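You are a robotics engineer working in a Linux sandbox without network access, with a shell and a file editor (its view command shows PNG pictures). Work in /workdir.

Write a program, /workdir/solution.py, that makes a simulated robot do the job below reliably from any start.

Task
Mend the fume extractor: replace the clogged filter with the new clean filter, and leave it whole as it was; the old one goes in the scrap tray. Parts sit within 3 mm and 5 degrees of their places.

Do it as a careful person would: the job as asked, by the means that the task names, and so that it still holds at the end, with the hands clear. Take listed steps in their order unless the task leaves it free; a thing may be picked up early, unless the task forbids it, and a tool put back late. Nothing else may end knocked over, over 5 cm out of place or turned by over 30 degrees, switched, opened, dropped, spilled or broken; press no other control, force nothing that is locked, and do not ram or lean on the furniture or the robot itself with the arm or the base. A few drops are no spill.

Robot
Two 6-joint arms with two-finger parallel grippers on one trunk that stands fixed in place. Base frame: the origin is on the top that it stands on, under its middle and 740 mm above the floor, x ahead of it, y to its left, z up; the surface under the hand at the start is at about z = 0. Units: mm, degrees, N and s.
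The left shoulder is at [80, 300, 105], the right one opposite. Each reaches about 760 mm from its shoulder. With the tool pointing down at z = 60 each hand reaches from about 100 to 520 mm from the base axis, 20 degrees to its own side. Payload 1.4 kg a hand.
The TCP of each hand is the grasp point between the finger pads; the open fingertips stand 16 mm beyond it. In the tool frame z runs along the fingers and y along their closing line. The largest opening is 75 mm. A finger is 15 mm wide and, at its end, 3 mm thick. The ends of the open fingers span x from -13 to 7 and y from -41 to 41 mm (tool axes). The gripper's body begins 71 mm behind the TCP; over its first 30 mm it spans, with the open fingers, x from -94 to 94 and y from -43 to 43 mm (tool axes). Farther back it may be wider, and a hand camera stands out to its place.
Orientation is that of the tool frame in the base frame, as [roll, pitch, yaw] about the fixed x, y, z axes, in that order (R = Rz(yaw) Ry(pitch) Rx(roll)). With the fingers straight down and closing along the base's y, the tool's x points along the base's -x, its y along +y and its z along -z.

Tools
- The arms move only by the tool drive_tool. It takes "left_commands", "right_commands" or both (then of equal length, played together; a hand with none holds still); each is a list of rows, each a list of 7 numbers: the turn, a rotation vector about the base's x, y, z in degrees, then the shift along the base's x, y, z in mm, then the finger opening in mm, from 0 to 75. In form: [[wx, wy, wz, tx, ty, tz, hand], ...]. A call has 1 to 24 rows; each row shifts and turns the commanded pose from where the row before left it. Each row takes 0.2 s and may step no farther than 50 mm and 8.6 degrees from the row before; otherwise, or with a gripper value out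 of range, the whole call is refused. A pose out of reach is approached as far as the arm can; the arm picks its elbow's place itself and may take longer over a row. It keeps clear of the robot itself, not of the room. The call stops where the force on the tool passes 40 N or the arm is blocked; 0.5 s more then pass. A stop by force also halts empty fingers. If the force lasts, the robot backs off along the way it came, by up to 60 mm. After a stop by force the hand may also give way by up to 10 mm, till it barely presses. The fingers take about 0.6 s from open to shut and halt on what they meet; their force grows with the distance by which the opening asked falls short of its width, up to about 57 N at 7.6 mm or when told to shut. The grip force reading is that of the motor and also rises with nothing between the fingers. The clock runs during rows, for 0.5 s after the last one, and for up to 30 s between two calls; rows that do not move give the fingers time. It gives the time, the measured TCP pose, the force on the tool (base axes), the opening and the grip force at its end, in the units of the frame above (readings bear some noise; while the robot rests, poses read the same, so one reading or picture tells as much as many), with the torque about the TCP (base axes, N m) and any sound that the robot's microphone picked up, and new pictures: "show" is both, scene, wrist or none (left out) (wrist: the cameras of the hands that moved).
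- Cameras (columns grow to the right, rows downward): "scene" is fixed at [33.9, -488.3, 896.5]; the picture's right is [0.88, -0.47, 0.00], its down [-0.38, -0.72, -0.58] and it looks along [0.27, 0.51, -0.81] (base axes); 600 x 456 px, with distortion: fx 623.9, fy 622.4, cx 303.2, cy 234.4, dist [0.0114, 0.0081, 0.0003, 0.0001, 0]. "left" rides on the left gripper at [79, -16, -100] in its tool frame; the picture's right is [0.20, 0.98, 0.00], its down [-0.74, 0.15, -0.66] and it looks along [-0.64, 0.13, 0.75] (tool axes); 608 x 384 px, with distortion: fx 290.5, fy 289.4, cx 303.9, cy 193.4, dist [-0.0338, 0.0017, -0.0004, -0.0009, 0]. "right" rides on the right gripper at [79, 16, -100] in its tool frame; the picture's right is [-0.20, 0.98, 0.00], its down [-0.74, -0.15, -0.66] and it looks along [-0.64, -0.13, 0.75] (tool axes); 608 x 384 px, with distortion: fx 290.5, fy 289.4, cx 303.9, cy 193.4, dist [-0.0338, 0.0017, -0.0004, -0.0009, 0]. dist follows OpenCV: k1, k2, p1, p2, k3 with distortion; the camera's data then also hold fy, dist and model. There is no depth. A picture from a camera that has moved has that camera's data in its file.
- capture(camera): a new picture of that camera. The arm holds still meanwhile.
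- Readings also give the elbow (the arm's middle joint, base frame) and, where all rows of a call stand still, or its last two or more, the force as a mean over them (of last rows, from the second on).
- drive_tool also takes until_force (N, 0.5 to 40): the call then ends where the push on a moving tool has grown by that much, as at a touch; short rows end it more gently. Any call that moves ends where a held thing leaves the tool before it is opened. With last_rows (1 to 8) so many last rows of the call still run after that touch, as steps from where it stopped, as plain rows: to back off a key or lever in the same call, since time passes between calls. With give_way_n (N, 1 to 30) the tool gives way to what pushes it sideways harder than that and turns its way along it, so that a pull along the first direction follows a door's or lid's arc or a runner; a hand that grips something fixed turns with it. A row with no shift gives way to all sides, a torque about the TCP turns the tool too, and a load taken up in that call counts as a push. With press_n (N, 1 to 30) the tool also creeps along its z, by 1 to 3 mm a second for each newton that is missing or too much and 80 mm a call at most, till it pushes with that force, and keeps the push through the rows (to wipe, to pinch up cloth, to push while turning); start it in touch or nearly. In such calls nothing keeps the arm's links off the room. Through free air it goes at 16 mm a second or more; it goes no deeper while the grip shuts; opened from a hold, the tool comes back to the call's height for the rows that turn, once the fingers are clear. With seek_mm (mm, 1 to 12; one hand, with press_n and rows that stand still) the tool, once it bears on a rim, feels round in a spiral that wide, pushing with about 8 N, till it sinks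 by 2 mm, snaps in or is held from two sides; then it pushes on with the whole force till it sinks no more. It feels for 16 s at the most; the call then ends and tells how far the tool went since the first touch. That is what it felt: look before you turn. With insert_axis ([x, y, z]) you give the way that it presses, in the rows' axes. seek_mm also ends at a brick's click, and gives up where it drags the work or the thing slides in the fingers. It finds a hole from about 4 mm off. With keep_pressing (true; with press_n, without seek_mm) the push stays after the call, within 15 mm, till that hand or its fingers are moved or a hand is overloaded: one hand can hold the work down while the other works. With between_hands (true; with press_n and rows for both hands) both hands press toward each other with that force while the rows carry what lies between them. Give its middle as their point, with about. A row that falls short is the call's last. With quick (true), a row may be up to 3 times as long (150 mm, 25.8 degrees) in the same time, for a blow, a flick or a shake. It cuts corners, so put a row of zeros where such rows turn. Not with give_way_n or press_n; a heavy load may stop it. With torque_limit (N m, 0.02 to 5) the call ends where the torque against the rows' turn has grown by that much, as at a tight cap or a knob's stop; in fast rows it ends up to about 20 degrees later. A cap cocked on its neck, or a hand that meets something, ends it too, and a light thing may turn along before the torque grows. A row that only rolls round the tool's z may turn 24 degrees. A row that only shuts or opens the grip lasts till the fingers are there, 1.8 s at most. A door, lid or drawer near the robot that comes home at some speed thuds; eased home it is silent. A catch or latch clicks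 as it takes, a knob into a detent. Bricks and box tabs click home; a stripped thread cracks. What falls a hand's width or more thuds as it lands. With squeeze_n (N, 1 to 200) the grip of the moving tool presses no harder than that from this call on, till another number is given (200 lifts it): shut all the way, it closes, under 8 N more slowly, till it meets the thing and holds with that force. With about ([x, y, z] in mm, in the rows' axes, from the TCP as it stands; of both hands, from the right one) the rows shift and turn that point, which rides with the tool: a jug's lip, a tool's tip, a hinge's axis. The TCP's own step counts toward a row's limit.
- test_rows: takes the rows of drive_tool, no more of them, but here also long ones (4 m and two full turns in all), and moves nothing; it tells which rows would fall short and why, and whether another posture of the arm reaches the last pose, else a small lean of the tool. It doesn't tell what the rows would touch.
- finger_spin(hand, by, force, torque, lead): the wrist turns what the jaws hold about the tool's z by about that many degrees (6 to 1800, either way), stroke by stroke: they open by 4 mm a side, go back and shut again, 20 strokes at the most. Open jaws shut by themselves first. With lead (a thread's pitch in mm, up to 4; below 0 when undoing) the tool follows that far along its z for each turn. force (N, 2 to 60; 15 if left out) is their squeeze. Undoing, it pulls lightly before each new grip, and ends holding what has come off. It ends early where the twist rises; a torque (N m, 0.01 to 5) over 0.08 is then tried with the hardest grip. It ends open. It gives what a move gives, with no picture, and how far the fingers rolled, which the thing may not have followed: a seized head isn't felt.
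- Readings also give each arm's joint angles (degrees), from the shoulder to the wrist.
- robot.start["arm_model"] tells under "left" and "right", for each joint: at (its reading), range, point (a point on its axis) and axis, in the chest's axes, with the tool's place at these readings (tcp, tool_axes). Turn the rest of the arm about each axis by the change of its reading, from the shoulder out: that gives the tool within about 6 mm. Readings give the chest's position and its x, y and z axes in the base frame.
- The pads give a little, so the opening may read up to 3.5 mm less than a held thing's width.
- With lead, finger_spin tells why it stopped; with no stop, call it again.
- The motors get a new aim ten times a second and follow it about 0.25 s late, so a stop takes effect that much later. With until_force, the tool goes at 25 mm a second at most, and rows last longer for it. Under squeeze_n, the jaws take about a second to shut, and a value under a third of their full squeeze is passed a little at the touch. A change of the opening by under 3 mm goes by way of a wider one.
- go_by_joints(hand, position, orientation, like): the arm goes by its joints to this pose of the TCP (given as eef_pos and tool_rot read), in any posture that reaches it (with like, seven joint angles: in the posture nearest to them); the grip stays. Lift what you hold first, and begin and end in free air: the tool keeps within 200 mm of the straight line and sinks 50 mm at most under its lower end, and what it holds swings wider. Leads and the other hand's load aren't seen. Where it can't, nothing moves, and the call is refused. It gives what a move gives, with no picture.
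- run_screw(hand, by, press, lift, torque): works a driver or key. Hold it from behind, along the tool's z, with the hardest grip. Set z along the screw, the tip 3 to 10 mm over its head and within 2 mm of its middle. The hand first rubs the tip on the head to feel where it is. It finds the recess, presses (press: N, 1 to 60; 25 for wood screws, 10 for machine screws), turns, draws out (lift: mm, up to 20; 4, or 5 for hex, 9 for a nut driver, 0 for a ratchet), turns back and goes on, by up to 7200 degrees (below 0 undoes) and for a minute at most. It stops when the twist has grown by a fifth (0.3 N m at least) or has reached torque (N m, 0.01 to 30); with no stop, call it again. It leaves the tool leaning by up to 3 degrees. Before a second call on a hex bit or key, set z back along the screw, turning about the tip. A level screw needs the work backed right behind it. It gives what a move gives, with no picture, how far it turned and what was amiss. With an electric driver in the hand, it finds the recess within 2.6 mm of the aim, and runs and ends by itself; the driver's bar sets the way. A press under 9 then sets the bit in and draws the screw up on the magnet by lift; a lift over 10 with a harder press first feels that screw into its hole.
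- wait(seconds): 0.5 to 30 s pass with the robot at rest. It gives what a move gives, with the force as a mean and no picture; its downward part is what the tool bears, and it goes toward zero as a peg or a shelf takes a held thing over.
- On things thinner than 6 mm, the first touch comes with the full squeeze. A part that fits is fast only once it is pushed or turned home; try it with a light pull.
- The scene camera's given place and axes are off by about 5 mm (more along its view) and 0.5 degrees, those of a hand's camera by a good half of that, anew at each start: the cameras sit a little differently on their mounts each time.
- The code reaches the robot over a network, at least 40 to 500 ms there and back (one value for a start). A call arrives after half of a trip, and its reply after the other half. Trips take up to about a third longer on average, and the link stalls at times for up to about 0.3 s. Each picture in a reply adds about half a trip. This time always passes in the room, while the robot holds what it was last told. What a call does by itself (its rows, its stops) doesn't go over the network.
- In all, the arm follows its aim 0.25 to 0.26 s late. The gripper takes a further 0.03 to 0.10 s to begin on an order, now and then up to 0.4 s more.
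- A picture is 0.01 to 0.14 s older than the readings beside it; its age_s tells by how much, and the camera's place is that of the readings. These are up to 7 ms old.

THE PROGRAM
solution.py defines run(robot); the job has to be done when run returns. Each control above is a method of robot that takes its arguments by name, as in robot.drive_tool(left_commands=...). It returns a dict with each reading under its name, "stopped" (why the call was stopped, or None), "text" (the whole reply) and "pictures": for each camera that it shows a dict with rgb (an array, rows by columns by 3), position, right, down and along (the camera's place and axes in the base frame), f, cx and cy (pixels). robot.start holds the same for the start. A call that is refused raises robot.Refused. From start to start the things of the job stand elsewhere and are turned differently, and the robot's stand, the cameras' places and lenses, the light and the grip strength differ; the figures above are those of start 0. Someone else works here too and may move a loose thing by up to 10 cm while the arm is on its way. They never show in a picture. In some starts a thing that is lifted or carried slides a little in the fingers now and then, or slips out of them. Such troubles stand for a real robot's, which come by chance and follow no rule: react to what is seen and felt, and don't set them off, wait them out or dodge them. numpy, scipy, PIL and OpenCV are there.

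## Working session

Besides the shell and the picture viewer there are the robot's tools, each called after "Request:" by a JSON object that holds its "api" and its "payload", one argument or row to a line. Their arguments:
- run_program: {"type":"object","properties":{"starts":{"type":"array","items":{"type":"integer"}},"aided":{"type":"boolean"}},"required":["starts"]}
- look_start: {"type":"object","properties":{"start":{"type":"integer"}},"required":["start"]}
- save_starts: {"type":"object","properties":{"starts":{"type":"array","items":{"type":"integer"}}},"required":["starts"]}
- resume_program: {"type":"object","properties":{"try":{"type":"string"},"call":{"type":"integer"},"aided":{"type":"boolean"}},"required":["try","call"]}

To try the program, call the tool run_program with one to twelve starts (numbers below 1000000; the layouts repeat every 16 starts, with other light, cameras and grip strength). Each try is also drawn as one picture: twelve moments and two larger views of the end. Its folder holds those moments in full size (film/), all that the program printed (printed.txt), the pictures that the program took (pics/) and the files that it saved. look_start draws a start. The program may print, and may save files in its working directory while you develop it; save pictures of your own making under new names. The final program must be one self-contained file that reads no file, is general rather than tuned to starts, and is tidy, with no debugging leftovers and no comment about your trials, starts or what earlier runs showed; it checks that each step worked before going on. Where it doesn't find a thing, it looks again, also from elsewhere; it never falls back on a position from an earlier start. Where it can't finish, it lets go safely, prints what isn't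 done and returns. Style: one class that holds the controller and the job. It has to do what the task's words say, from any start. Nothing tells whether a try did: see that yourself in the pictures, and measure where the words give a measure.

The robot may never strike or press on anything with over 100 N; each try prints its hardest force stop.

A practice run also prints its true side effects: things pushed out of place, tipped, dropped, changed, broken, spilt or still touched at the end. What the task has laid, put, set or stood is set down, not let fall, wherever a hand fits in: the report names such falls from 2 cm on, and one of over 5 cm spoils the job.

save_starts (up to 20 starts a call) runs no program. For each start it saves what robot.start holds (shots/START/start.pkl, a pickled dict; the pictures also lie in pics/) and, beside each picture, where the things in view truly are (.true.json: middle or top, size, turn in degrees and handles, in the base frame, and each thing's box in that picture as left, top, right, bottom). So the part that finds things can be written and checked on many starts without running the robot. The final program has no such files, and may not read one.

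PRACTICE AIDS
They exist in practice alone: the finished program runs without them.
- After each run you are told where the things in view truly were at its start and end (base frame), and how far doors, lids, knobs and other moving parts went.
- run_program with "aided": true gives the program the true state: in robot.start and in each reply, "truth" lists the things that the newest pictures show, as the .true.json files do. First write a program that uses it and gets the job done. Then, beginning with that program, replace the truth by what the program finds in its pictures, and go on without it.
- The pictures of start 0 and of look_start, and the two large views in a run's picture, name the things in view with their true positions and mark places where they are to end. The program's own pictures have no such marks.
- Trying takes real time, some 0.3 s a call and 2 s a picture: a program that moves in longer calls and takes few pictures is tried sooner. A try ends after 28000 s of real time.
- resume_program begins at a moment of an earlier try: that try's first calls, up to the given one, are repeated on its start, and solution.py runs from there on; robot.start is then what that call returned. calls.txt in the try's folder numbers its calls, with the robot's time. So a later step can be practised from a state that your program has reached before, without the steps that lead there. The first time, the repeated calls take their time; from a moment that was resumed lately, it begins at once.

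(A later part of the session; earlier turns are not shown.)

Request:
{"api": "run_program", "payload": {
  "starts": [100,101,102,103,104,105,106,107,108,109,110,111]
}}

```text
start 100: the program ran to its end; ended at 1 s after 3 calls; force stops 0; side effects: none; picture: runs/011_start100/film.png
truly, at the start (base frame, mm): fume extractor middle [319.0, 18.0, 46.0], turned -107.0 degrees; clean filter middle [267.0, 249.0, 22.0], turned -21.0 degrees; intake grille middle [319.0, 18.0, 100.0], turned -107.0 degrees; clogged filter middle [319.0, 18.0, 67.0], turned -107.0 degrees; scrap top [368.0, -218.0, 4.0], turned -93.0 degrees; scrap tray middle [368.0, -218.0, 14.0], turned -93.0 degrees; blue parts board middle [306.0, 232.0, 5.0], turned -101.0 degrees; orange t-shirt middle [464.0, -559.0, 39.0], its own corners (two of the hem, then the upper outer ends) [[440.0, -499.0, 5.0], [487.0, -550.0, 5.0], [454.0, -667.0, 5.0], [425.0, -584.0, 5.0]], the middle of its top edge [443.0, -575.0, 81.0], 17% lying open; washing basket middle [372.0, -578.0, 43.0], turned -90.0 degrees; extractor leaflet middle [591.0, 34.0, 133.0], turned -89.0 degrees; green t-shirt middle [257.0, -588.0, 39.0], its own corners (two of the hem, then the upper outer ends) [[338.0, -593.0, 6.0], [262.0, -611.0, 5.0], [241.0, -490.0, 5.0], [318.0, -661.0, 7.0]], the middle of its top edge [165.0, -535.0, 6.0], 17% lying open; blue plug middle [269.0, 590.0, 6.0], turned 90.0 degrees; red plug middle [227.0, 602.0, 6.0], turned 90.0 degrees; green plug middle [143.0, 595.0, 6.0], turned 90.0 degrees; orange plug middle [185.0, 630.0, 6.0], turned 90.0 degrees
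truly, at the end (base frame, mm): fume extractor middle [319.0, 18.0, 46.0], turned -107.0 degrees; clean filter middle [267.0, 249.0, 22.0], turned -21.0 degrees; intake grille middle [319.0, 18.0, 100.0], turned -107.0 degrees; clogged filter middle [319.0, 18.0, 67.0], turned -107.0 degrees; scrap top [368.0, -218.0, 4.0], turned -93.0 degrees; scrap tray middle [368.0, -218.0, 14.0], turned -93.0 degrees; blue parts board middle [306.0, 232.0, 5.0], turned -101.0 degrees; orange t-shirt middle [464.0, -559.0, 39.0], its own corners (two of the hem, then the upper outer ends) [[440.0, -499.0, 5.0], [487.0, -550.0, 5.0], [454.0, -667.0, 5.0], [425.0, -584.0, 5.0]], the middle of its top edge [443.0, -575.0, 81.0], 17% lying open; washing basket middle [372.0, -578.0, 43.0], turned -90.0 degrees; extractor leaflet middle [591.0, 34.0, 133.0], turned -89.0 degrees; green t-shirt middle [257.0, -588.0, 39.0], its own corners (two of the hem, then the upper outer ends) [[338.0, -593.0, 6.0], [262.0, -611.0, 5.0], [241.0, -490.0, 5.0], [318.0, -661.0, 7.0]], the middle of its top edge [165.0, -535.0, 6.0], 17% lying open; blue plug middle [269.0, 590.0, 6.0], turned 90.0 degrees; red plug middle [227.0, 602.0, 6.0], turned 90.0 degrees; green plug middle [143.0, 595.0, 6.0], turned 90.0 degrees; orange plug middle [185.0, 630.0, 6.0], turned 90.0 degrees
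Before starting: 75.1 is not a number from 0 to 75.
Not done: take the grille off; put the clogged filter in the scrap tray; fit the clean filter; put the grille back; take the hands clear (75.1 is not a number from 0 to 75)

start 101: the program ran to its end; ended at 0 s after 3 calls; force stops 0; side effects: none; picture: runs/011_start101/film.png
truly, at the start (base frame, mm): fume extractor middle [376.0, 58.0, 46.0], turned -112.0 degrees; clean filter middle [370.0, 326.0, 22.0], turned -117.0 degrees; intake grille middle [376.0, 58.0, 100.0], turned -112.0 degrees; clogged filter middle [376.0, 58.0, 67.0], turned -112.0 degrees; scrap top [354.0, -234.0, 4.0], turned -60.0 degrees; blue parts board middle [348.0, 345.0, 5.0], turned -97.0 degrees; scrap tray middle [354.0, -234.0, 14.0], turned -60.0 degrees; washing basket middle [422.0, -528.0, 43.0], turned -90.0 degrees; orange t-shirt middle [514.0, -509.0, 39.0], its own corners (two of the hem, then the upper outer ends) [[490.0, -449.0, 5.0], [537.0, -500.0, 5.0], [504.0, -617.0, 5.0], [475.0, -534.0, 5.0]], the middle of its top edge [493.0, -525.0, 81.0], 17% lying open; green t-shirt middle [307.0, -538.0, 39.0], its own corners (two of the hem, then the upper outer ends) [[388.0, -543.0, 6.0], [312.0, -561.0, 5.0], [291.0, -440.0, 5.0], [368.0, -611.0, 7.0]], the middle of its top edge [215.0, -485.0, 6.0], 17% lying open; extractor leaflet middle [637.0, 75.0, 133.0], turned -92.0 degrees; red plug middle [277.0, 652.0, 6.0], turned 90.0 degrees; green plug middle [193.0, 645.0, 6.0], turned 90.0 degrees; orange plug middle [235.0, 680.0, 6.0], turned 90.0 degrees
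truly, at the end (base frame, mm): fume extractor middle [376.0, 58.0, 46.0], turned -112.0 degrees; clean filter middle [370.0, 326.0, 22.0], turned -117.0 degrees; intake grille middle [376.0, 58.0, 100.0], turned -112.0 degrees; clogged filter middle [376.0, 58.0, 67.0], turned -112.0 degrees; scrap top [354.0, -234.0, 4.0], turned -60.0 degrees; blue parts board middle [348.0, 345.0, 5.0], turned -97.0 degrees; scrap tray middle [354.0, -234.0, 14.0], turned -60.0 degrees; washing basket middle [422.0, -528.0, 43.0], turned -90.0 degrees; orange t-shirt middle [514.0, -509.0, 39.0], its own corners (two of the hem, then the upper outer ends) [[490.0, -449.0, 5.0], [537.0, -500.0, 5.0], [504.0, -617.0, 5.0], [475.0, -534.0, 5.0]], the middle of its top edge [493.0, -525.0, 81.0], 17% lying open; green t-shirt middle [307.0, -538.0, 39.0], its own corners (two of the hem, then the upper outer ends) [[388.0, -543.0, 6.0], [312.0, -561.0, 5.0], [291.0, -440.0, 5.0], [368.0, -611.0, 7.0]], the middle of its top edge [215.0, -485.0, 6.0], 17% lying open; extractor leaflet middle [637.0, 75.0, 133.0], turned -92.0 degrees; red plug middle [277.0, 652.0, 6.0], turned 90.0 degrees; green plug middle [193.0, 645.0, 6.0], turned 90.0 degrees; orange plug middle [235.0, 680.0, 6.0], turned 90.0 degrees
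Before starting: 75.1 is not a number from 0 to 75.
Not done: take the grille off; put the clogged filter in the scrap tray; fit the clean filter; put the grille back; take the hands clear (75.1 is not a number from 0 to 75)

start 102: the program ran to its end; ended at 176 s after 129 calls; force stops 0; side effects: none; picture: runs/011_start102/film.png
truly, at the start (base frame, mm): fume extractor middle [301.0, -102.0, 46.0], turned -100.0 degrees; clean filter middle [277.0, 243.0, 22.0], turned -3.0 degrees; intake grille middle [301.0, -102.0, 100.0], turned -100.0 degrees; clogged filter middle [301.0, -102.0, 67.0], turned -100.0 degrees; scrap top [283.0, -306.0, 4.0], turned -74.0 degrees; blue parts board middle [315.0, 258.0, 5.0], turned -88.0 degrees; scrap tray middle [283.0, -306.0, 14.0], turned -74.0 degrees; blue plug middle [269.0, 540.0, 6.0], turned 90.0 degrees; extractor leaflet middle [591.0, -35.0, 133.0], turned -92.0 degrees; orange t-shirt middle [464.0, -609.0, 39.0], its own corners (two of the hem, then the upper outer ends) [[440.0, -549.0, 5.0], [487.0, -600.0, 5.0], [454.0, -717.0, 5.0], [425.0, -634.0, 5.0]], the middle of its top edge [443.0, -625.0, 81.0], 17% lying open; washing basket middle [372.0, -628.0, 43.0], turned -90.0 degrees; orange plug middle [185.0, 580.0, 6.0], turned 90.0 degrees; green plug middle [143.0, 545.0, 6.0], turned 90.0 degrees; white plug middle [101.0, 569.0, 6.0], turned 90.0 degrees
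truly, at the end (base frame, mm): fume extractor middle [301.0, -102.0, 46.0], turned -100.0 degrees; clean filter middle [301.0, -102.0, 67.0], turned -100.0 degrees; intake grille middle [301.0, -102.0, 100.0], turned -100.0 degrees; clogged filter middle [283.0, -308.0, 21.0], turned -74.0 degrees; scrap top [283.0, -306.0, 4.0], turned -74.0 degrees; scrap tray middle [283.0, -306.0, 14.0], turned -74.0 degrees; blue parts board middle [315.0, 258.0, 5.0], turned -88.0 degrees; blue plug middle [269.0, 540.0, 6.0], turned 90.0 degrees; red plug middle [227.0, 552.0, 6.0], turned 90.0 degrees; orange plug middle [185.0, 580.0, 6.0], turned 90.0 degrees; white plug middle [101.0, 569.0, 6.0], turned 90.0 degrees; green t-shirt middle [257.0, -638.0, 39.0], its own corners (two of the hem, then the upper outer ends) [[338.0, -643.0, 6.0], [262.0, -661.0, 5.0], [241.0, -540.0, 5.0], [318.0, -711.0, 7.0]], the middle of its top edge [165.0, -585.0, 6.0], 17% lying open; washing basket middle [372.0, -628.0, 43.0], turned -90.0 degrees; orange t-shirt middle [464.0, -609.0, 39.0], its own corners (two of the hem, then the upper outer ends) [[440.0, -549.0, 5.0], [487.0, -600.0, 5.0], [454.0, -717.0, 5.0], [425.0, -634.0, 5.0]], the middle of its top edge [443.0, -625.0, 81.0], 17% lying open
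Trying again: the scrap tray has moved.
The filter is changed.

start 103: the program ran to its end; ended at 173 s after 108 calls; force stops 0; side effects: none; picture: runs/011_start103/film.png
truly, at the start (base frame, mm): fume extractor middle [293.0, -83.0, 46.0], turned -67.0 degrees; clean filter middle [284.0, 280.0, 22.0], turned -113.0 degrees; intake grille middle [293.0, -83.0, 100.0], turned -67.0 degrees; clogged filter middle [293.0, -83.0, 67.0], turned -67.0 degrees; scrap top [367.0, -323.0, 4.0], turned -68.0 degrees; scrap tray middle [367.0, -323.0, 14.0], turned -68.0 degrees; blue parts board middle [350.0, 252.0, 5.0], turned -113.0 degrees; extractor leaflet middle [629.0, -91.0, 133.0], turned -90.0 degrees; orange t-shirt middle [514.0, -609.0, 39.0], its own corners (two of the hem, then the upper outer ends) [[490.0, -549.0, 5.0], [537.0, -600.0, 5.0], [504.0, -717.0, 5.0], [475.0, -634.0, 5.0]], the middle of its top edge [493.0, -625.0, 81.0], 17% lying open; washing basket middle [422.0, -628.0, 43.0], turned -90.0 degrees; green t-shirt middle [307.0, -638.0, 39.0], its own corners (two of the hem, then the upper outer ends) [[388.0, -643.0, 6.0], [312.0, -661.0, 5.0], [291.0, -540.0, 5.0], [368.0, -711.0, 7.0]], the middle of its top edge [215.0, -585.0, 6.0], 17% lying open; white plug middle [151.0, 569.0, 6.0], turned 90.0 degrees
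truly, at the end (base frame, mm): fume extractor middle [293.0, -83.0, 46.0], turned -67.0 degrees; clean filter middle [293.0, -83.0, 67.0], turned 113.0 degrees; intake grille middle [293.0, -83.0, 100.0], turned -67.0 degrees; clogged filter middle [364.0, -324.0, 21.0], turned 111.0 degrees; scrap top [367.0, -323.0, 4.0], turned -68.0 degrees; scrap tray middle [367.0, -323.0, 14.0], turned -68.0 degrees; blue parts board middle [350.0, 252.0, 5.0], turned -113.0 degrees; green t-shirt middle [307.0, -638.0, 39.0], its own corners (two of the hem, then the upper outer ends) [[388.0, -643.0, 6.0], [312.0, -661.0, 5.0], [291.0, -540.0, 5.0], [368.0, -711.0, 7.0]], the middle of its top edge [215.0, -585.0, 6.0], 17% lying open; washing basket middle [422.0, -628.0, 43.0], turned -90.0 degrees; orange t-shirt middle [514.0, -609.0, 39.0], its own corners (two of the hem, then the upper outer ends) [[490.0, -549.0, 5.0], [537.0, -600.0, 5.0], [504.0, -717.0, 5.0], [475.0, -634.0, 5.0]], the middle of its top edge [493.0, -625.0, 81.0], 17% lying open
The filter is changed.

start 104: the program ran to its end; ended at 167 s after 105 calls; force stops 0; side effects: none; picture: runs/011_start104/film.png
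truly, at the start (base frame, mm): fume extractor middle [259.0, 29.0, 46.0], turned -59.0 degrees; clean filter middle [258.0, 252.0, 22.0], turned 3.0 degrees; intake grille middle [259.0, 29.0, 100.0], turned -59.0 degrees; clogged filter middle [259.0, 29.0, 67.0], turned -59.0 degrees; blue parts board middle [294.0, 276.0, 5.0], turned -89.0 degrees; scrap tray middle [280.0, -223.0, 14.0], turned -116.0 degrees; orange t-shirt middle [464.0, -509.0, 39.0], its own corners (two of the hem, then the upper outer ends) [[440.0, -449.0, 5.0], [487.0, -500.0, 5.0], [454.0, -617.0, 5.0], [425.0, -534.0, 5.0]], the middle of its top edge [443.0, -525.0, 81.0], 17% lying open; washing basket middle [372.0, -528.0, 43.0], turned -90.0 degrees; extractor leaflet middle [576.0, 71.0, 133.0], turned -94.0 degrees; green plug middle [143.0, 645.0, 6.0], turned 90.0 degrees
truly, at the end (base frame, mm): fume extractor middle [259.0, 29.0, 46.0], turned -59.0 degrees; clean filter middle [259.0, 30.0, 67.0], turned -59.0 degrees; intake grille middle [259.0, 29.0, 100.0], turned -59.0 degrees; clogged filter middle [284.0, -226.0, 21.0], turned 63.0 degrees; scrap top [280.0, -223.0, 4.0], turned -116.0 degrees; blue parts board middle [294.0, 276.0, 5.0], turned -89.0 degrees; scrap tray middle [280.0, -223.0, 14.0], turned -116.0 degrees; green t-shirt middle [257.0, -538.0, 39.0], its own corners (two of the hem, then the upper outer ends) [[338.0, -543.0, 6.0], [262.0, -561.0, 5.0], [241.0, -440.0, 5.0], [318.0, -611.0, 7.0]], the middle of its top edge [165.0, -485.0, 6.0], 17% lying open; washing basket middle [372.0, -528.0, 43.0], turned -90.0 degrees; orange t-shirt middle [464.0, -509.0, 39.0], its own corners (two of the hem, then the upper outer ends) [[440.0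, -449.0, 5.0], [487.0, -500.0, 5.0], [454.0, -617.0, 5.0], [425.0, -534.0, 5.0]], the middle of its top edge [443.0, -525.0, 81.0], 17% lying open; blue plug middle [269.0, 640.0, 6.0], turned 90.0 degrees; red plug middle [227.0, 652.0, 6.0], turned 90.0 degrees; orange plug middle [185.0, 680.0, 6.0], turned 90.0 degrees; extractor leaflet middle [576.0, 71.0, 133.0], turned -94.0 degrees
The filter is changed.

start 105: the program ran to its end; ended at 156 s after 105 calls; force stops 0; side effects: none; picture: runs/011_start105/film.png
truly, at the start (base frame, mm): fume extractor middle [249.0, 143.0, 46.0], turned -77.0 degrees; clean filter middle [403.0, 181.0, 17.0], turned 84.0 degrees; intake grille middle [249.0, 143.0, 100.0], turned -77.0 degrees; clogged filter middle [249.0, 143.0, 67.0], turned -77.0 degrees; scrap top [292.0, -137.0, 4.0], turned -75.0 degrees; orange t-shirt middle [464.0, -409.0, 39.0], its own corners (two of the hem, then the upper outer ends) [[440.0, -349.0, 5.0], [487.0, -400.0, 5.0], [454.0, -517.0, 5.0], [425.0, -434.0, 5.0]], the middle of its top edge [443.0, -425.0, 81.0], 17% lying open; washing basket middle [372.0, -428.0, 43.0], turned -90.0 degrees; green t-shirt middle [257.0, -438.0, 39.0], its own corners (two of the hem, then the upper outer ends) [[338.0, -443.0, 6.0], [262.0, -461.0, 5.0], [241.0, -340.0, 5.0], [318.0, -511.0, 7.0]], the middle of its top edge [165.0, -385.0, 6.0], 17% lying open; blue parts board middle [289.0, 455.0, 5.0], turned -106.0 degrees; scrap tray middle [292.0, -137.0, 14.0], turned -75.0 degrees; extractor leaflet middle [585.0, 135.0, 133.0], turned -89.0 degrees
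truly, at the end (base frame, mm): fume extractor middle [249.0, 143.0, 46.0], turned -77.0 degrees; clean filter middle [250.0, 143.0, 67.0], turned -77.0 degrees; intake grille middle [249.0, 143.0, 100.0], turned -76.0 degrees; clogged filter middle [289.0, -137.0, 21.0], turned -165.0 degrees; scrap top [292.0, -137.0, 4.0], turned -75.0 degrees; green t-shirt middle [257.0, -438.0, 39.0], its own corners (two of the hem, then the upper outer ends) [[338.0, -443.0, 6.0], [262.0, -461.0, 5.0], [241.0, -340.0, 5.0], [318.0, -511.0, 7.0]], the middle of its top edge [165.0, -385.0, 6.0], 17% lying open; blue parts board middle [289.0, 455.0, 5.0], turned -106.0 degrees; washing basket middle [372.0, -428.0, 43.0], turned -90.0 degrees; scrap tray middle [292.0, -137.0, 14.0], turned -75.0 degrees; orange t-shirt middle [464.0, -409.0, 39.0], its own corners (two of the hem, then the upper outer ends) [[440.0, -349.0, 5.0], [487.0, -400.0, 5.0], [454.0, -517.0, 5.0], [425.0, -434.0, 5.0]], the middle of its top edge [443.0, -425.0, 81.0], 17% lying open; extractor leaflet middle [585.0, 135.0, 133.0], turned -89.0 degrees; blue plug middle [269.0, 740.0, 6.0], turned 90.0 degrees
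The filter is changed.

start 106: the program ran to its end; ended at 167 s after 105 calls; force stops 0; side effects: none; picture: runs/011_start106/film.png
truly, at the start (base frame, mm): fume extractor middle [282.0, -125.0, 46.0], turned -70.0 degrees; clean filter middle [269.0, 157.0, 22.0], turned 11.0 degrees; intake grille middle [282.0, -125.0, 100.0], turned -70.0 degrees; clogged filter middle [282.0, -125.0, 67.0], turned -70.0 degrees; scrap top [305.0, -361.0, 4.0], turned -96.0 degrees; scrap tray middle [305.0, -361.0, 14.0], turned -96.0 degrees; blue parts board middle [343.0, 165.0, 5.0], turned -79.0 degrees; blue plug middle [319.0, 490.0, 6.0], turned 90.0 degrees; extractor leaflet middle [638.0, -98.0, 133.0], turned -90.0 degrees; orange t-shirt middle [514.0, -659.0, 39.0], its own corners (two of the hem, then the upper outer ends) [[490.0, -599.0, 5.0], [537.0, -650.0, 5.0], [504.0, -767.0, 5.0], [475.0, -684.0, 5.0]], the middle of its top edge [493.0, -675.0, 81.0], 17% lying open; washing basket middle [422.0, -678.0, 43.0], turned -90.0 degrees; green t-shirt middle [307.0, -688.0, 39.0], its own corners (two of the hem, then the upper outer ends) [[388.0, -693.0, 6.0], [312.0, -711.0, 5.0], [291.0, -590.0, 5.0], [368.0, -761.0, 7.0]], the middle of its top edge [215.0, -635.0, 6.0], 17% lying open
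truly, at the end (base frame, mm): fume extractor middle [282.0, -125.0, 46.0], turned -70.0 degrees; clean filter middle [281.0, -124.0, 67.0], turned 110.0 degrees; intake grille middle [282.0, -125.0, 100.0], turned -70.0 degrees; clogged filter middle [302.0, -364.0, 21.0], turned -96.0 degrees; scrap top [305.0, -361.0, 4.0], turned -96.0 degrees; scrap tray middle [305.0, -361.0, 14.0], turned -96.0 degrees; green plug middle [193.0, 495.0, 6.0], turned 90.0 degrees; red plug middle [277.0, 502.0, 6.0], turned 90.0 degrees; blue plug middle [319.0, 490.0, 6.0], turned 90.0 degrees; orange plug middle [235.0, 530.0, 6.0], turned 90.0 degrees; white plug middle [151.0, 519.0, 6.0], turned 90.0 degrees; blue parts board middle [343.0, 165.0, 5.0], turned -79.0 degrees; green t-shirt middle [307.0, -688.0, 39.0], its own corners (two of the hem, then the upper outer ends) [[388.0, -693.0, 6.0], [312.0, -711.0, 5.0], [291.0, -590.0, 5.0], [368.0, -761.0, 7.0]], the middle of its top edge [215.0, -635.0, 6.0], 17% lying open; washing basket middle [422.0, -678.0, 43.0], turned -90.0 degrees; orange t-shirt middle [514.0, -659.0, 39.0], its own corners (two of the hem, then the upper outer ends) [[490.0, -599.0, 5.0], [537.0, -650.0, 5.0], [504.0, -767.0, 5.0], [475.0, -684.0, 5.0]], the middle of its top edge [493.0, -675.0, 81.0], 17% lying open
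The filter is changed.

start 107: the program ran to its end; ended at 213 s after 129 calls; force stops 0; side effects: none; picture: runs/011_start107/film.png
truly, at the start (base frame, mm): fume extractor middle [184.0, -84.0, 46.0], turned -25.0 degrees; clean filter middle [221.0, 213.0, 22.0], turned -95.0 degrees; intake grille middle [184.0, -84.0, 100.0], turned -25.0 degrees; clogged filter middle [184.0, -84.0, 67.0], turned -25.0 degrees; scrap top [446.0, -276.0, 4.0], turned -77.0 degrees; scrap tray middle [446.0, -276.0, 14.0], turned -77.0 degrees; blue parts board middle [292.0, 206.0, 5.0], turned -95.0 degrees; extractor leaflet middle [587.0, 84.0, 133.0], turned -88.0 degrees; blue plug middle [269.0, 540.0, 6.0], turned 90.0 degrees; orange t-shirt middle [464.0, -609.0, 39.0], its own corners (two of the hem, then the upper outer ends) [[440.0, -549.0, 5.0], [487.0, -600.0, 5.0], [454.0, -717.0, 5.0], [425.0, -634.0, 5.0]], the middle of its top edge [443.0, -625.0, 81.0], 17% lying open; washing basket middle [372.0, -628.0, 43.0], turned -90.0 degrees; green plug middle [143.0, 545.0, 6.0], turned 90.0 degrees; white plug middle [101.0, 569.0, 6.0], turned 90.0 degrees
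truly, at the end (base frame, mm): fume extractor middle [184.0, -84.0, 46.0], turned -25.0 degrees; clean filter middle [184.0, -84.0, 67.0], turned -25.0 degrees; intake grille middle [157.0, -284.0, 14.0], turned -179.0 degrees; clogged filter middle [447.0, -281.0, 21.0], turned -78.0 degrees; blue parts board middle [292.0, 206.0, 5.0], turned -95.0 degrees; blue plug middle [269.0, 540.0, 6.0], turned 90.0 degrees; scrap tray middle [446.0, -276.0, 14.0], turned -77.0 degrees; red plug middle [227.0, 552.0, 6.0], turned 90.0 degrees; green plug middle [143.0, 545.0, 6.0], turned 90.0 degrees; orange plug middle [185.0, 580.0, 6.0], turned 90.0 degrees; green t-shirt middle [257.0, -638.0, 39.0], its own corners (two of the hem, then the upper outer ends) [[338.0, -643.0, 6.0], [262.0, -661.0, 5.0], [241.0, -540.0, 5.0], [318.0, -711.0, 7.0]], the middle of its top edge [165.0, -585.0, 6.0], 17% lying open; washing basket middle [372.0, -628.0, 43.0], turned -90.0 degrees; orange t-shirt middle [464.0, -609.0, 39.0], its own corners (two of the hem, then the upper outer ends) [[440.0, -549.0, 5.0], [487.0, -600.0, 5.0], [454.0, -717.0, 5.0], [425.0, -634.0, 5.0]], the middle of its top edge [443.0, -625.0, 81.0], 17% lying open; extractor leaflet middle [587.0, 84.0, 133.0], turned -88.0 degrees
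Trying again: the grille is not where it was.
Trying again: the grille is not where it was.
Trying again: the grille is not where it was.
Trying again: the grille is not where it was.
Trying again: the grille is not where it was.
Trying again: there is no way to take the grille on.
Trying again: there is no way to take the grille on.
Trying again: there is no way to take the grille on.
Trying again: there is no way to take the grille on.
Trying again: there is no way to take the grille on.
Not done: put the grille back

start 108: the program ran to its end; ended at 1 s after 3 calls; force stops 0; side effects: none; picture: runs/011_start108/film.png
truly, at the start (base frame, mm): fume extractor middle [372.0, -125.0, 46.0], turned -103.0 degrees; clean filter middle [342.0, 217.0, 22.0], turned 88.0 degrees; intake grille middle [372.0, -125.0, 100.0], turned -103.0 degrees; clogged filter middle [372.0, -125.0, 67.0], turned -103.0 degrees; scrap top [364.0, -363.0, 4.0], turned -75.0 degrees; scrap tray middle [364.0, -363.0, 14.0], turned -75.0 degrees; blue parts board middle [348.0, 197.0, 5.0], turned -109.0 degrees; blue plug middle [319.0, 490.0, 6.0], turned 90.0 degrees; extractor leaflet middle [645.0, -96.0, 133.0], turned -89.0 degrees; orange t-shirt middle [514.0, -659.0, 39.0], its own corners (two of the hem, then the upper outer ends) [[490.0, -599.0, 5.0], [537.0, -650.0, 5.0], [504.0, -767.0, 5.0], [475.0, -684.0, 5.0]], the middle of its top edge [493.0, -675.0, 81.0], 17% lying open; washing basket middle [422.0, -678.0, 43.0], turned -90.0 degrees; green t-shirt middle [307.0, -688.0, 39.0], its own corners (two of the hem, then the upper outer ends) [[388.0, -693.0, 6.0], [312.0, -711.0, 5.0], [291.0, -590.0, 5.0], [368.0, -761.0, 7.0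]], the middle of its top edge [215.0, -635.0, 6.0], 17% lying open
truly, at the end (base frame, mm): fume extractor middle [372.0, -125.0, 46.0], turned -103.0 degrees; clean filter middle [342.0, 217.0, 22.0], turned 88.0 degrees; intake grille middle [372.0, -125.0, 100.0], turned -103.0 degrees; clogged filter middle [372.0, -125.0, 67.0], turned -103.0 degrees; scrap top [364.0, -363.0, 4.0], turned -75.0 degrees; scrap tray middle [364.0, -363.0, 14.0], turned -75.0 degrees; blue parts board middle [348.0, 197.0, 5.0], turned -109.0 degrees; blue plug middle [319.0, 490.0, 6.0], turned 90.0 degrees; extractor leaflet middle [645.0, -96.0, 133.0], turned -89.0 degrees; orange t-shirt middle [514.0, -659.0, 39.0], its own corners (two of the hem, then the upper outer ends) [[490.0, -599.0, 5.0], [537.0, -650.0, 5.0], [504.0, -767.0, 5.0], [475.0, -684.0, 5.0]], the middle of its top edge [493.0, -675.0, 81.0], 17% lying open; washing basket middle [422.0, -678.0, 43.0], turned -90.0 degrees; green t-shirt middle [307.0, -688.0, 39.0], its own corners (two of the hem, then the upper outer ends) [[388.0, -693.0, 6.0], [312.0, -711.0, 5.0], [291.0, -590.0, 5.0], [368.0, -761.0, 7.0]], the middle of its top edge [215.0, -635.0, 6.0], 17% lying open
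Before starting: 75.1 is not a number from 0 to 75.
Not done: take the grille off; put the clogged filter in the scrap tray; fit the clean filter; put the grille back; take the hands clear (75.1 is not a number from 0 to 75)

start 109: the program ran to its end; ended at 210 s after 112 calls; force stops 0; side effects: none; picture: runs/011_start109/film.png
truly, at the start (base frame, mm): fume extractor middle [277.0, -96.0, 46.0], turned -79.0 degrees; clean filter middle [356.0, 177.0, 22.0], turned 95.0 degrees; intake grille middle [277.0, -96.0, 100.0], turned -79.0 degrees; clogged filter middle [277.0, -96.0, 67.0], turned -79.0 degrees; scrap top [375.0, -315.0, 4.0], turned -88.0 degrees; scrap tray middle [375.0, -315.0, 14.0], turned -88.0 degrees; blue parts board middle [341.0, 187.0, 5.0], turned -98.0 degrees; blue plug middle [319.0, 540.0, 6.0], turned 90.0 degrees; red plug middle [277.0, 552.0, 6.0], turned 90.0 degrees; extractor leaflet middle [645.0, -72.0, 133.0], turned -89.0 degrees; green plug middle [193.0, 545.0, 6.0], turned 90.0 degrees; orange plug middle [235.0, 580.0, 6.0], turned 90.0 degrees; orange t-shirt middle [514.0, -609.0, 39.0], its own corners (two of the hem, then the upper outer ends) [[490.0, -549.0, 5.0], [537.0, -600.0, 5.0], [504.0, -717.0, 5.0], [475.0, -634.0, 5.0]], the middle of its top edge [493.0, -625.0, 81.0], 17% lying open; washing basket middle [422.0, -628.0, 43.0], turned -90.0 degrees; green t-shirt middle [307.0, -638.0, 39.0], its own corners (two of the hem, then the upper outer ends) [[388.0, -643.0, 6.0], [312.0, -661.0, 5.0], [291.0, -540.0, 5.0], [368.0, -711.0, 7.0]], the middle of its top edge [215.0, -585.0, 6.0], 17% lying open; white plug middle [151.0, 569.0, 6.0], turned 90.0 degrees
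truly, at the end (base frame, mm): fume extractor middle [277.0, -96.0, 46.0], turned -79.0 degrees; clean filter middle [276.0, -96.0, 67.0], turned 101.0 degrees; intake grille middle [277.0, -96.0, 100.0], turned -79.0 degrees; clogged filter middle [375.0, -317.0, 21.0], turned -88.0 degrees; scrap top [375.0, -315.0, 4.0], turned -88.0 degrees; scrap tray middle [375.0, -315.0, 14.0], turned -88.0 degrees; blue parts board middle [341.0, 187.0, 5.0], turned -98.0 degrees; green plug middle [193.0, 545.0, 6.0], turned 90.0 degrees; red plug middle [277.0, 552.0, 6.0], turned 90.0 degrees; blue plug middle [319.0, 540.0, 6.0], turned 90.0 degrees; orange plug middle [235.0, 580.0, 6.0], turned 90.0 degrees; white plug middle [151.0, 569.0, 6.0], turned 90.0 degrees; green t-shirt middle [307.0, -638.0, 39.0], its own corners (two of the hem, then the upper outer ends) [[388.0, -643.0, 6.0], [312.0, -661.0, 5.0], [291.0, -540.0, 5.0], [368.0, -711.0, 7.0]], the middle of its top edge [215.0, -585.0, 6.0], 17% lying open; washing basket middle [422.0, -628.0, 43.0], turned -90.0 degrees; orange t-shirt middle [514.0, -609.0, 39.0], its own corners (two of the hem, then the upper outer ends) [[490.0, -549.0, 5.0], [537.0, -600.0, 5.0], [504.0, -717.0, 5.0], [475.0, -634.0, 5.0]], the middle of its top edge [493.0, -625.0, 81.0], 17% lying open
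The filter is changed.

start 110: the program ran to its end; ended at 1 s after 3 calls; force stops 0; side effects: none; picture: runs/011_start110/film.png
truly, at the start (base frame, mm): fume extractor middle [334.0, 54.0, 46.0], turned -27.0 degrees; clean filter middle [284.0, 333.0, 22.0], turned -73.0 degrees; intake grille middle [334.0, 54.0, 100.0], turned -27.0 degrees; clogged filter middle [334.0, 54.0, 67.0], turned -27.0 degrees; scrap top [348.0, -166.0, 4.0], turned -89.0 degrees; blue parts board middle [353.0, 354.0, 5.0], turned -73.0 degrees; scrap tray middle [348.0, -166.0, 14.0], turned -89.0 degrees; washing basket middle [422.0, -528.0, 43.0], turned -90.0 degrees; orange t-shirt middle [514.0, -509.0, 39.0], its own corners (two of the hem, then the upper outer ends) [[490.0, -449.0, 5.0], [537.0, -500.0, 5.0], [504.0, -617.0, 5.0], [475.0, -534.0, 5.0]], the middle of its top edge [493.0, -525.0, 81.0], 17% lying open; green t-shirt middle [307.0, -538.0, 39.0], its own corners (two of the hem, then the upper outer ends) [[388.0, -543.0, 6.0], [312.0, -561.0, 5.0], [291.0, -440.0, 5.0], [368.0, -611.0, 7.0]], the middle of its top edge [215.0, -485.0, 6.0], 17% lying open; extractor leaflet middle [624.0, -34.0, 133.0], turned -84.0 degrees; blue plug middle [319.0, 640.0, 6.0], turned 90.0 degrees; red plug middle [277.0, 652.0, 6.0], turned 90.0 degrees
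truly, at the end (base frame, mm): fume extractor middle [334.0, 54.0, 46.0], turned -27.0 degrees; clean filter middle [284.0, 333.0, 22.0], turned -73.0 degrees; intake grille middle [334.0, 54.0, 100.0], turned -27.0 degrees; clogged filter middle [334.0, 54.0, 67.0], turned -27.0 degrees; scrap top [348.0, -166.0, 4.0], turned -89.0 degrees; blue parts board middle [353.0, 354.0, 5.0], turned -73.0 degrees; scrap tray middle [348.0, -166.0, 14.0], turned -89.0 degrees; washing basket middle [422.0, -528.0, 43.0], turned -90.0 degrees; orange t-shirt middle [514.0, -509.0, 39.0], its own corners (two of the hem, then the upper outer ends) [[490.0, -449.0, 5.0], [537.0, -500.0, 5.0], [504.0, -617.0, 5.0], [475.0, -534.0, 5.0]], the middle of its top edge [493.0, -525.0, 81.0], 17% lying open; green t-shirt middle [307.0, -538.0, 39.0], its own corners (two of the hem, then the upper outer ends) [[388.0, -543.0, 6.0], [312.0, -561.0, 5.0], [291.0, -440.0, 5.0], [368.0, -611.0, 7.0]], the middle of its top edge [215.0, -485.0, 6.0], 17% lying open; extractor leaflet middle [624.0, -34.0, 133.0], turned -84.0 degrees; blue plug middle [319.0, 640.0, 6.0], turned 90.0 degrees; red plug middle [277.0, 652.0, 6.0], turned 90.0 degrees
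Before starting: 75.2 is not a number from 0 to 75.
Not done: take the grille off; put the clogged filter in the scrap tray; fit the clean filter; put the grille back; take the hands clear (75.2 is not a number from 0 to 75)

start 111: the program ran to its end; ended at 215 s after 129 calls; force stops 0; side effects: none; picture: runs/011_start111/film.png
truly, at the start (base frame, mm): fume extractor middle [361.0, -32.0, 46.0], turned -58.0 degrees; clean filter middle [312.0, 231.0, 22.0], turned -109.0 degrees; intake grille middle [361.0, -32.0, 100.0], turned -58.0 degrees; clogged filter middle [361.0, -32.0, 67.0], turned -58.0 degrees; scrap top [346.0, -280.0, 4.0], turned -94.0 degrees; scrap tray middle [346.0, -280.0, 14.0], turned -94.0 degrees; blue parts board middle [310.0, 236.0, 5.0], turned -88.0 degrees; extractor leaflet middle [584.0, -107.0, 133.0], turned -88.0 degrees; blue plug middle [269.0, 540.0, 6.0], turned 90.0 degrees; orange t-shirt middle [464.0, -609.0, 39.0], its own corners (two of the hem, then the upper outer ends) [[440.0, -549.0, 5.0], [487.0, -600.0, 5.0], [454.0, -717.0, 5.0], [425.0, -634.0, 5.0]], the middle of its top edge [443.0, -625.0, 81.0], 17% lying open; washing basket middle [372.0, -628.0, 43.0], turned -90.0 degrees; green t-shirt middle [257.0, -638.0, 39.0], its own corners (two of the hem, then the upper outer ends) [[338.0, -643.0, 6.0], [262.0, -661.0, 5.0], [241.0, -540.0, 5.0], [318.0, -711.0, 7.0]], the middle of its top edge [165.0, -585.0, 6.0], 17% lying open
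truly, at the end (base frame, mm): fume extractor middle [361.0, -32.0, 46.0], turned -58.0 degrees; clean filter middle [361.0, -32.0, 67.0], turned 123.0 degrees; intake grille middle [361.0, -32.0, 100.0], turned -58.0 degrees; clogged filter middle [343.0, -312.0, 21.0], turned 86.0 degrees; scrap top [346.0, -281.0, 4.0], turned -94.0 degrees; scrap tray middle [346.0, -281.0, 14.0], turned -94.0 degrees; blue parts board middle [310.0, 236.0, 5.0], turned -88.0 degrees; blue plug middle [269.0, 540.0, 6.0], turned 90.0 degrees; green t-shirt middle [257.0, -638.0, 39.0], its own corners (two of the hem, then the upper outer ends) [[338.0, -643.0, 6.0], [262.0, -661.0, 5.0], [241.0, -540.0, 5.0], [318.0, -711.0, 7.0]], the middle of its top edge [165.0, -585.0, 6.0], 17% lying open; washing basket middle [372.0, -628.0, 43.0], turned -90.0 degrees; orange t-shirt middle [464.0, -609.0, 39.0], its own corners (two of the hem, then the upper outer ends) [[440.0, -549.0, 5.0], [487.0, -600.0, 5.0], [454.0, -717.0, 5.0], [425.0, -634.0, 5.0]], the middle of its top edge [443.0, -625.0, 81.0], 17% lying open; extractor leaflet middle [584.0, -107.0, 133.0], turned -88.0 degrees
Trying again: something lies under the clogged filter.
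Trying again: something lies under the clogged filter.
Trying again: the clean filter has moved.
The filter is changed.
```

```bash
cd /workdir
echo 107; grep -n "route grille\|let go" runs/011_start107/dev.txt | head -5| cut -c1-150; sed -n '/^#.* route grille.* 86\. \]/,$p' runs/011_start107/dev.txt | cut -c1-150 | head -24; echo 111;  sed -n '/route clogged/,/route clean/p' runs/011_start111/dev.txt | cut -c1-150|tail -n +7; echo 102; grep -B3 -A5 "^Trying" runs/011_start102/dev.txt | cut -c1-150; head -1 runs/011_start102/dev.txt
```

```text
107
2:#13 t14 route grille right pitch 0 value 2.8 goal [ 230. -285.    0.] 0 True
5:#18 t28 route grille right pitch 0 value 4.4 goal [ 230. -270.    0.] 0 True
11:#28 t40 route grille right pitch -0 value 4.3 goal [ 230. -270.    0.] 0 True
13:#33 t53 let go 228.6 -269.6  -0.5  -0.0   0.2  -0.2
27:#52 t84 let go 447.4 -281.3   3.0  -0.5   0.3 104.0
#83 t128 route grille right pitch 0 value 10.4 goal [176.9 -86.   86. ] 154 True
  #86 t136 grille s0.69 sc87 at [ 226.  -269.2   -1.3] tilt 1.5 yaw -0.0 | tip [-21.7  -0.9  64.7]
  cal right [ 0.  -0.1 -0.4 -0.2  0.4  0. ] z -0.5 tilt 0.6 
#86 t136 route grille right pitch 0 value 12.6 goal [176.9 -86.   86. ] 154 True
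Trying again: the grille is not where it was.
#91 t139 found grille [ 158.9 -290.1    2.6] 1/0
#91 t139 route grille right pitch 0 value 10.5 goal [176.9 -86.   86. ] 154 True
   #92 None ["right hand out of reach, approached as far as the arm can: row 12 (row 12: the arm would meet the robot's body; short by 14.0 mm and 4.0
Trying again: the grille is not where it was.
#100 t157 found grille [ 158.9 -290.1    2.6] 1/0
#100 t157 route grille right pitch 0 value 10.5 goal [176.9 -86.   86. ] 154 True
   #101 None ["right hand out of reach, approached as far as the arm can: row 10 (row 10: the arm would meet the robot's body; short by 13.0 mm and 4.
Trying again: the grille is not where it was.
#109 t173 found grille [ 158.9 -290.1    2.6] 1/0
#109 t173 route grille right pitch 0 value 10.5 goal [176.9 -86.   86. ] 154 True
   #110 None ["right hand out of reach, approached as far as the arm can: row 10 (row 10: the arm would meet the robot's body; short by 14.0 mm and 4.
Trying again: the grille is not where it was.
#118 t189 found grille [ 158.9 -290.1    2.6] 1/0
#118 t189 route grille right pitch 0 value 10.5 goal [176.9 -86.   86. ] 154 True
   #119 None ["right hand out of reach, approached as far as the arm can: row 10 (row 10: the arm would meet the robot's body; short by 12.0 mm and 3.
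Trying again: the grille is not where it was.
#123 t193 found grille [487.9 238.1  82.5] 58/22
Trying again: there is no way to take the grille on.
Trying again: there is no way to take the grille on.
111
  #42 t68 clogged s0.74 sc98 at [354.2 -31.   50.6] tilt 0.5 yaw 127.4 | tip [-1.   0.4  1.3]
#43 t70 shut 9.0 57.9
#45 t72 route clogged filter right pitch -0 value 10.5 goal [ 356.8 -310.4    4. ] -95 True
   held changed  -0.9   0.1  -4.2  -0.5   1.1  -0.1
  #48 t80 scrap t s0.75 sc13 at [ 344.8 -310.4   -0.2] tilt 0.5 yaw -89.4 | part  -1.7  11.1  66.3  -1.5   1.3  -5.8
   #50 stopped in row 3 (right hand): touch  [-1.0, -0.2, -0.5]
   #51 stopped in row 3 (right hand): touch  [-1.1, 0.4, -0.4]
   #52 stopped in row 4 (right hand): touch  [-0.9, 0.2, -2.3]
Trying again: something lies under the clogged filter.
#53 t89 route clogged filter right pitch 1 value 10.5 goal [ 345.  -310.2    4. ] -89 True
  #55 t90 scrap t s0.79 sc17 at [ 344.9 -310.6   -0.3] tilt 0.8 yaw -89.1 | part  -0.3  -0.2  65.5   0.3   1.0   0.0
   #57 stopped in row 3 (right hand): touch  [0.0, 0.7, -1.8]
   #58 stopped in row 3 (right hand): touch  [-0.2, 0.2, 0.6]
   #59 stopped in row 4 (right hand): touch  [-1.7, 0.3, -0.5]
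Trying again: something lies under the clogged filter.
#60 t99 route clogged filter right pitch 1 value 10.5 goal [ 345.1 -310.2    4. ] -89 True
  #62 t101 scrap t s0.81 sc17 at [ 342.2 -309.7   -0.2] tilt 0.9 yaw -89.3 | part   1.0   2.5  64.7   0.2   0.6   0.2
   #64 stopped in row 7 (right hand): touch  [-0.8, 0.1, -0.4]
#64 t106 let go 343.2 -309.3   7.4   0.5  -0.3 -89.2
  #67 t110 clogged s0.72 sc48 at [ 342.9 -308.5    2.1] tilt 0.9 yaw -89.0 | tip [ 0.6  0.1 52.3]
#67 t110 route clean filter left pitch -16 value 6.3 goal [354.6 -31.2  50. ] -53 True
102
#36 t50 shut 9.0 56.1
#38 t52 route clogged filter right pitch 0 value 10.5 goal [ 277.  -298.4    4. ] 16 True
  #40 t56 scrap t s0.94 sc16 at [ 283.7 -312.9    2.4] tilt 1.0 yaw 105.5 | part  17.7   2.3  63.8   0.7   0.0   1.0
Trying again: the scrap tray has moved.
#40 t56 route clogged filter right pitch 0 value 10.5 goal [ 283.2 -312.8    4. ] 106 True
  #42 t61 scrap t s0.96 sc24 at [ 287.6 -313.1   -0.3] tilt 1.7 yaw 104.5 | part   1.9   1.4  62.6   2.1  -1.2   0.4
   #44 stopped in row 8 (right hand): touch  [-1.2, 0.1, 0.5]
#44 t66 let go 284.4 -314.9   3.6  -0.4   0.5 104.6
  #47 t69 clogged s0.73 sc51 at [ 288.9 -314.7    3.6] tilt 0.9 yaw 104.5 | tip [-0.3  4.  43.6]
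#6 t6 found extractor [ 300.8 -107.9   -0.8] 79/0 scrap tray [ 269.2 -300.5    0.2] 16/0 clean filter [280.6 237.9   3. ] -3/0
```

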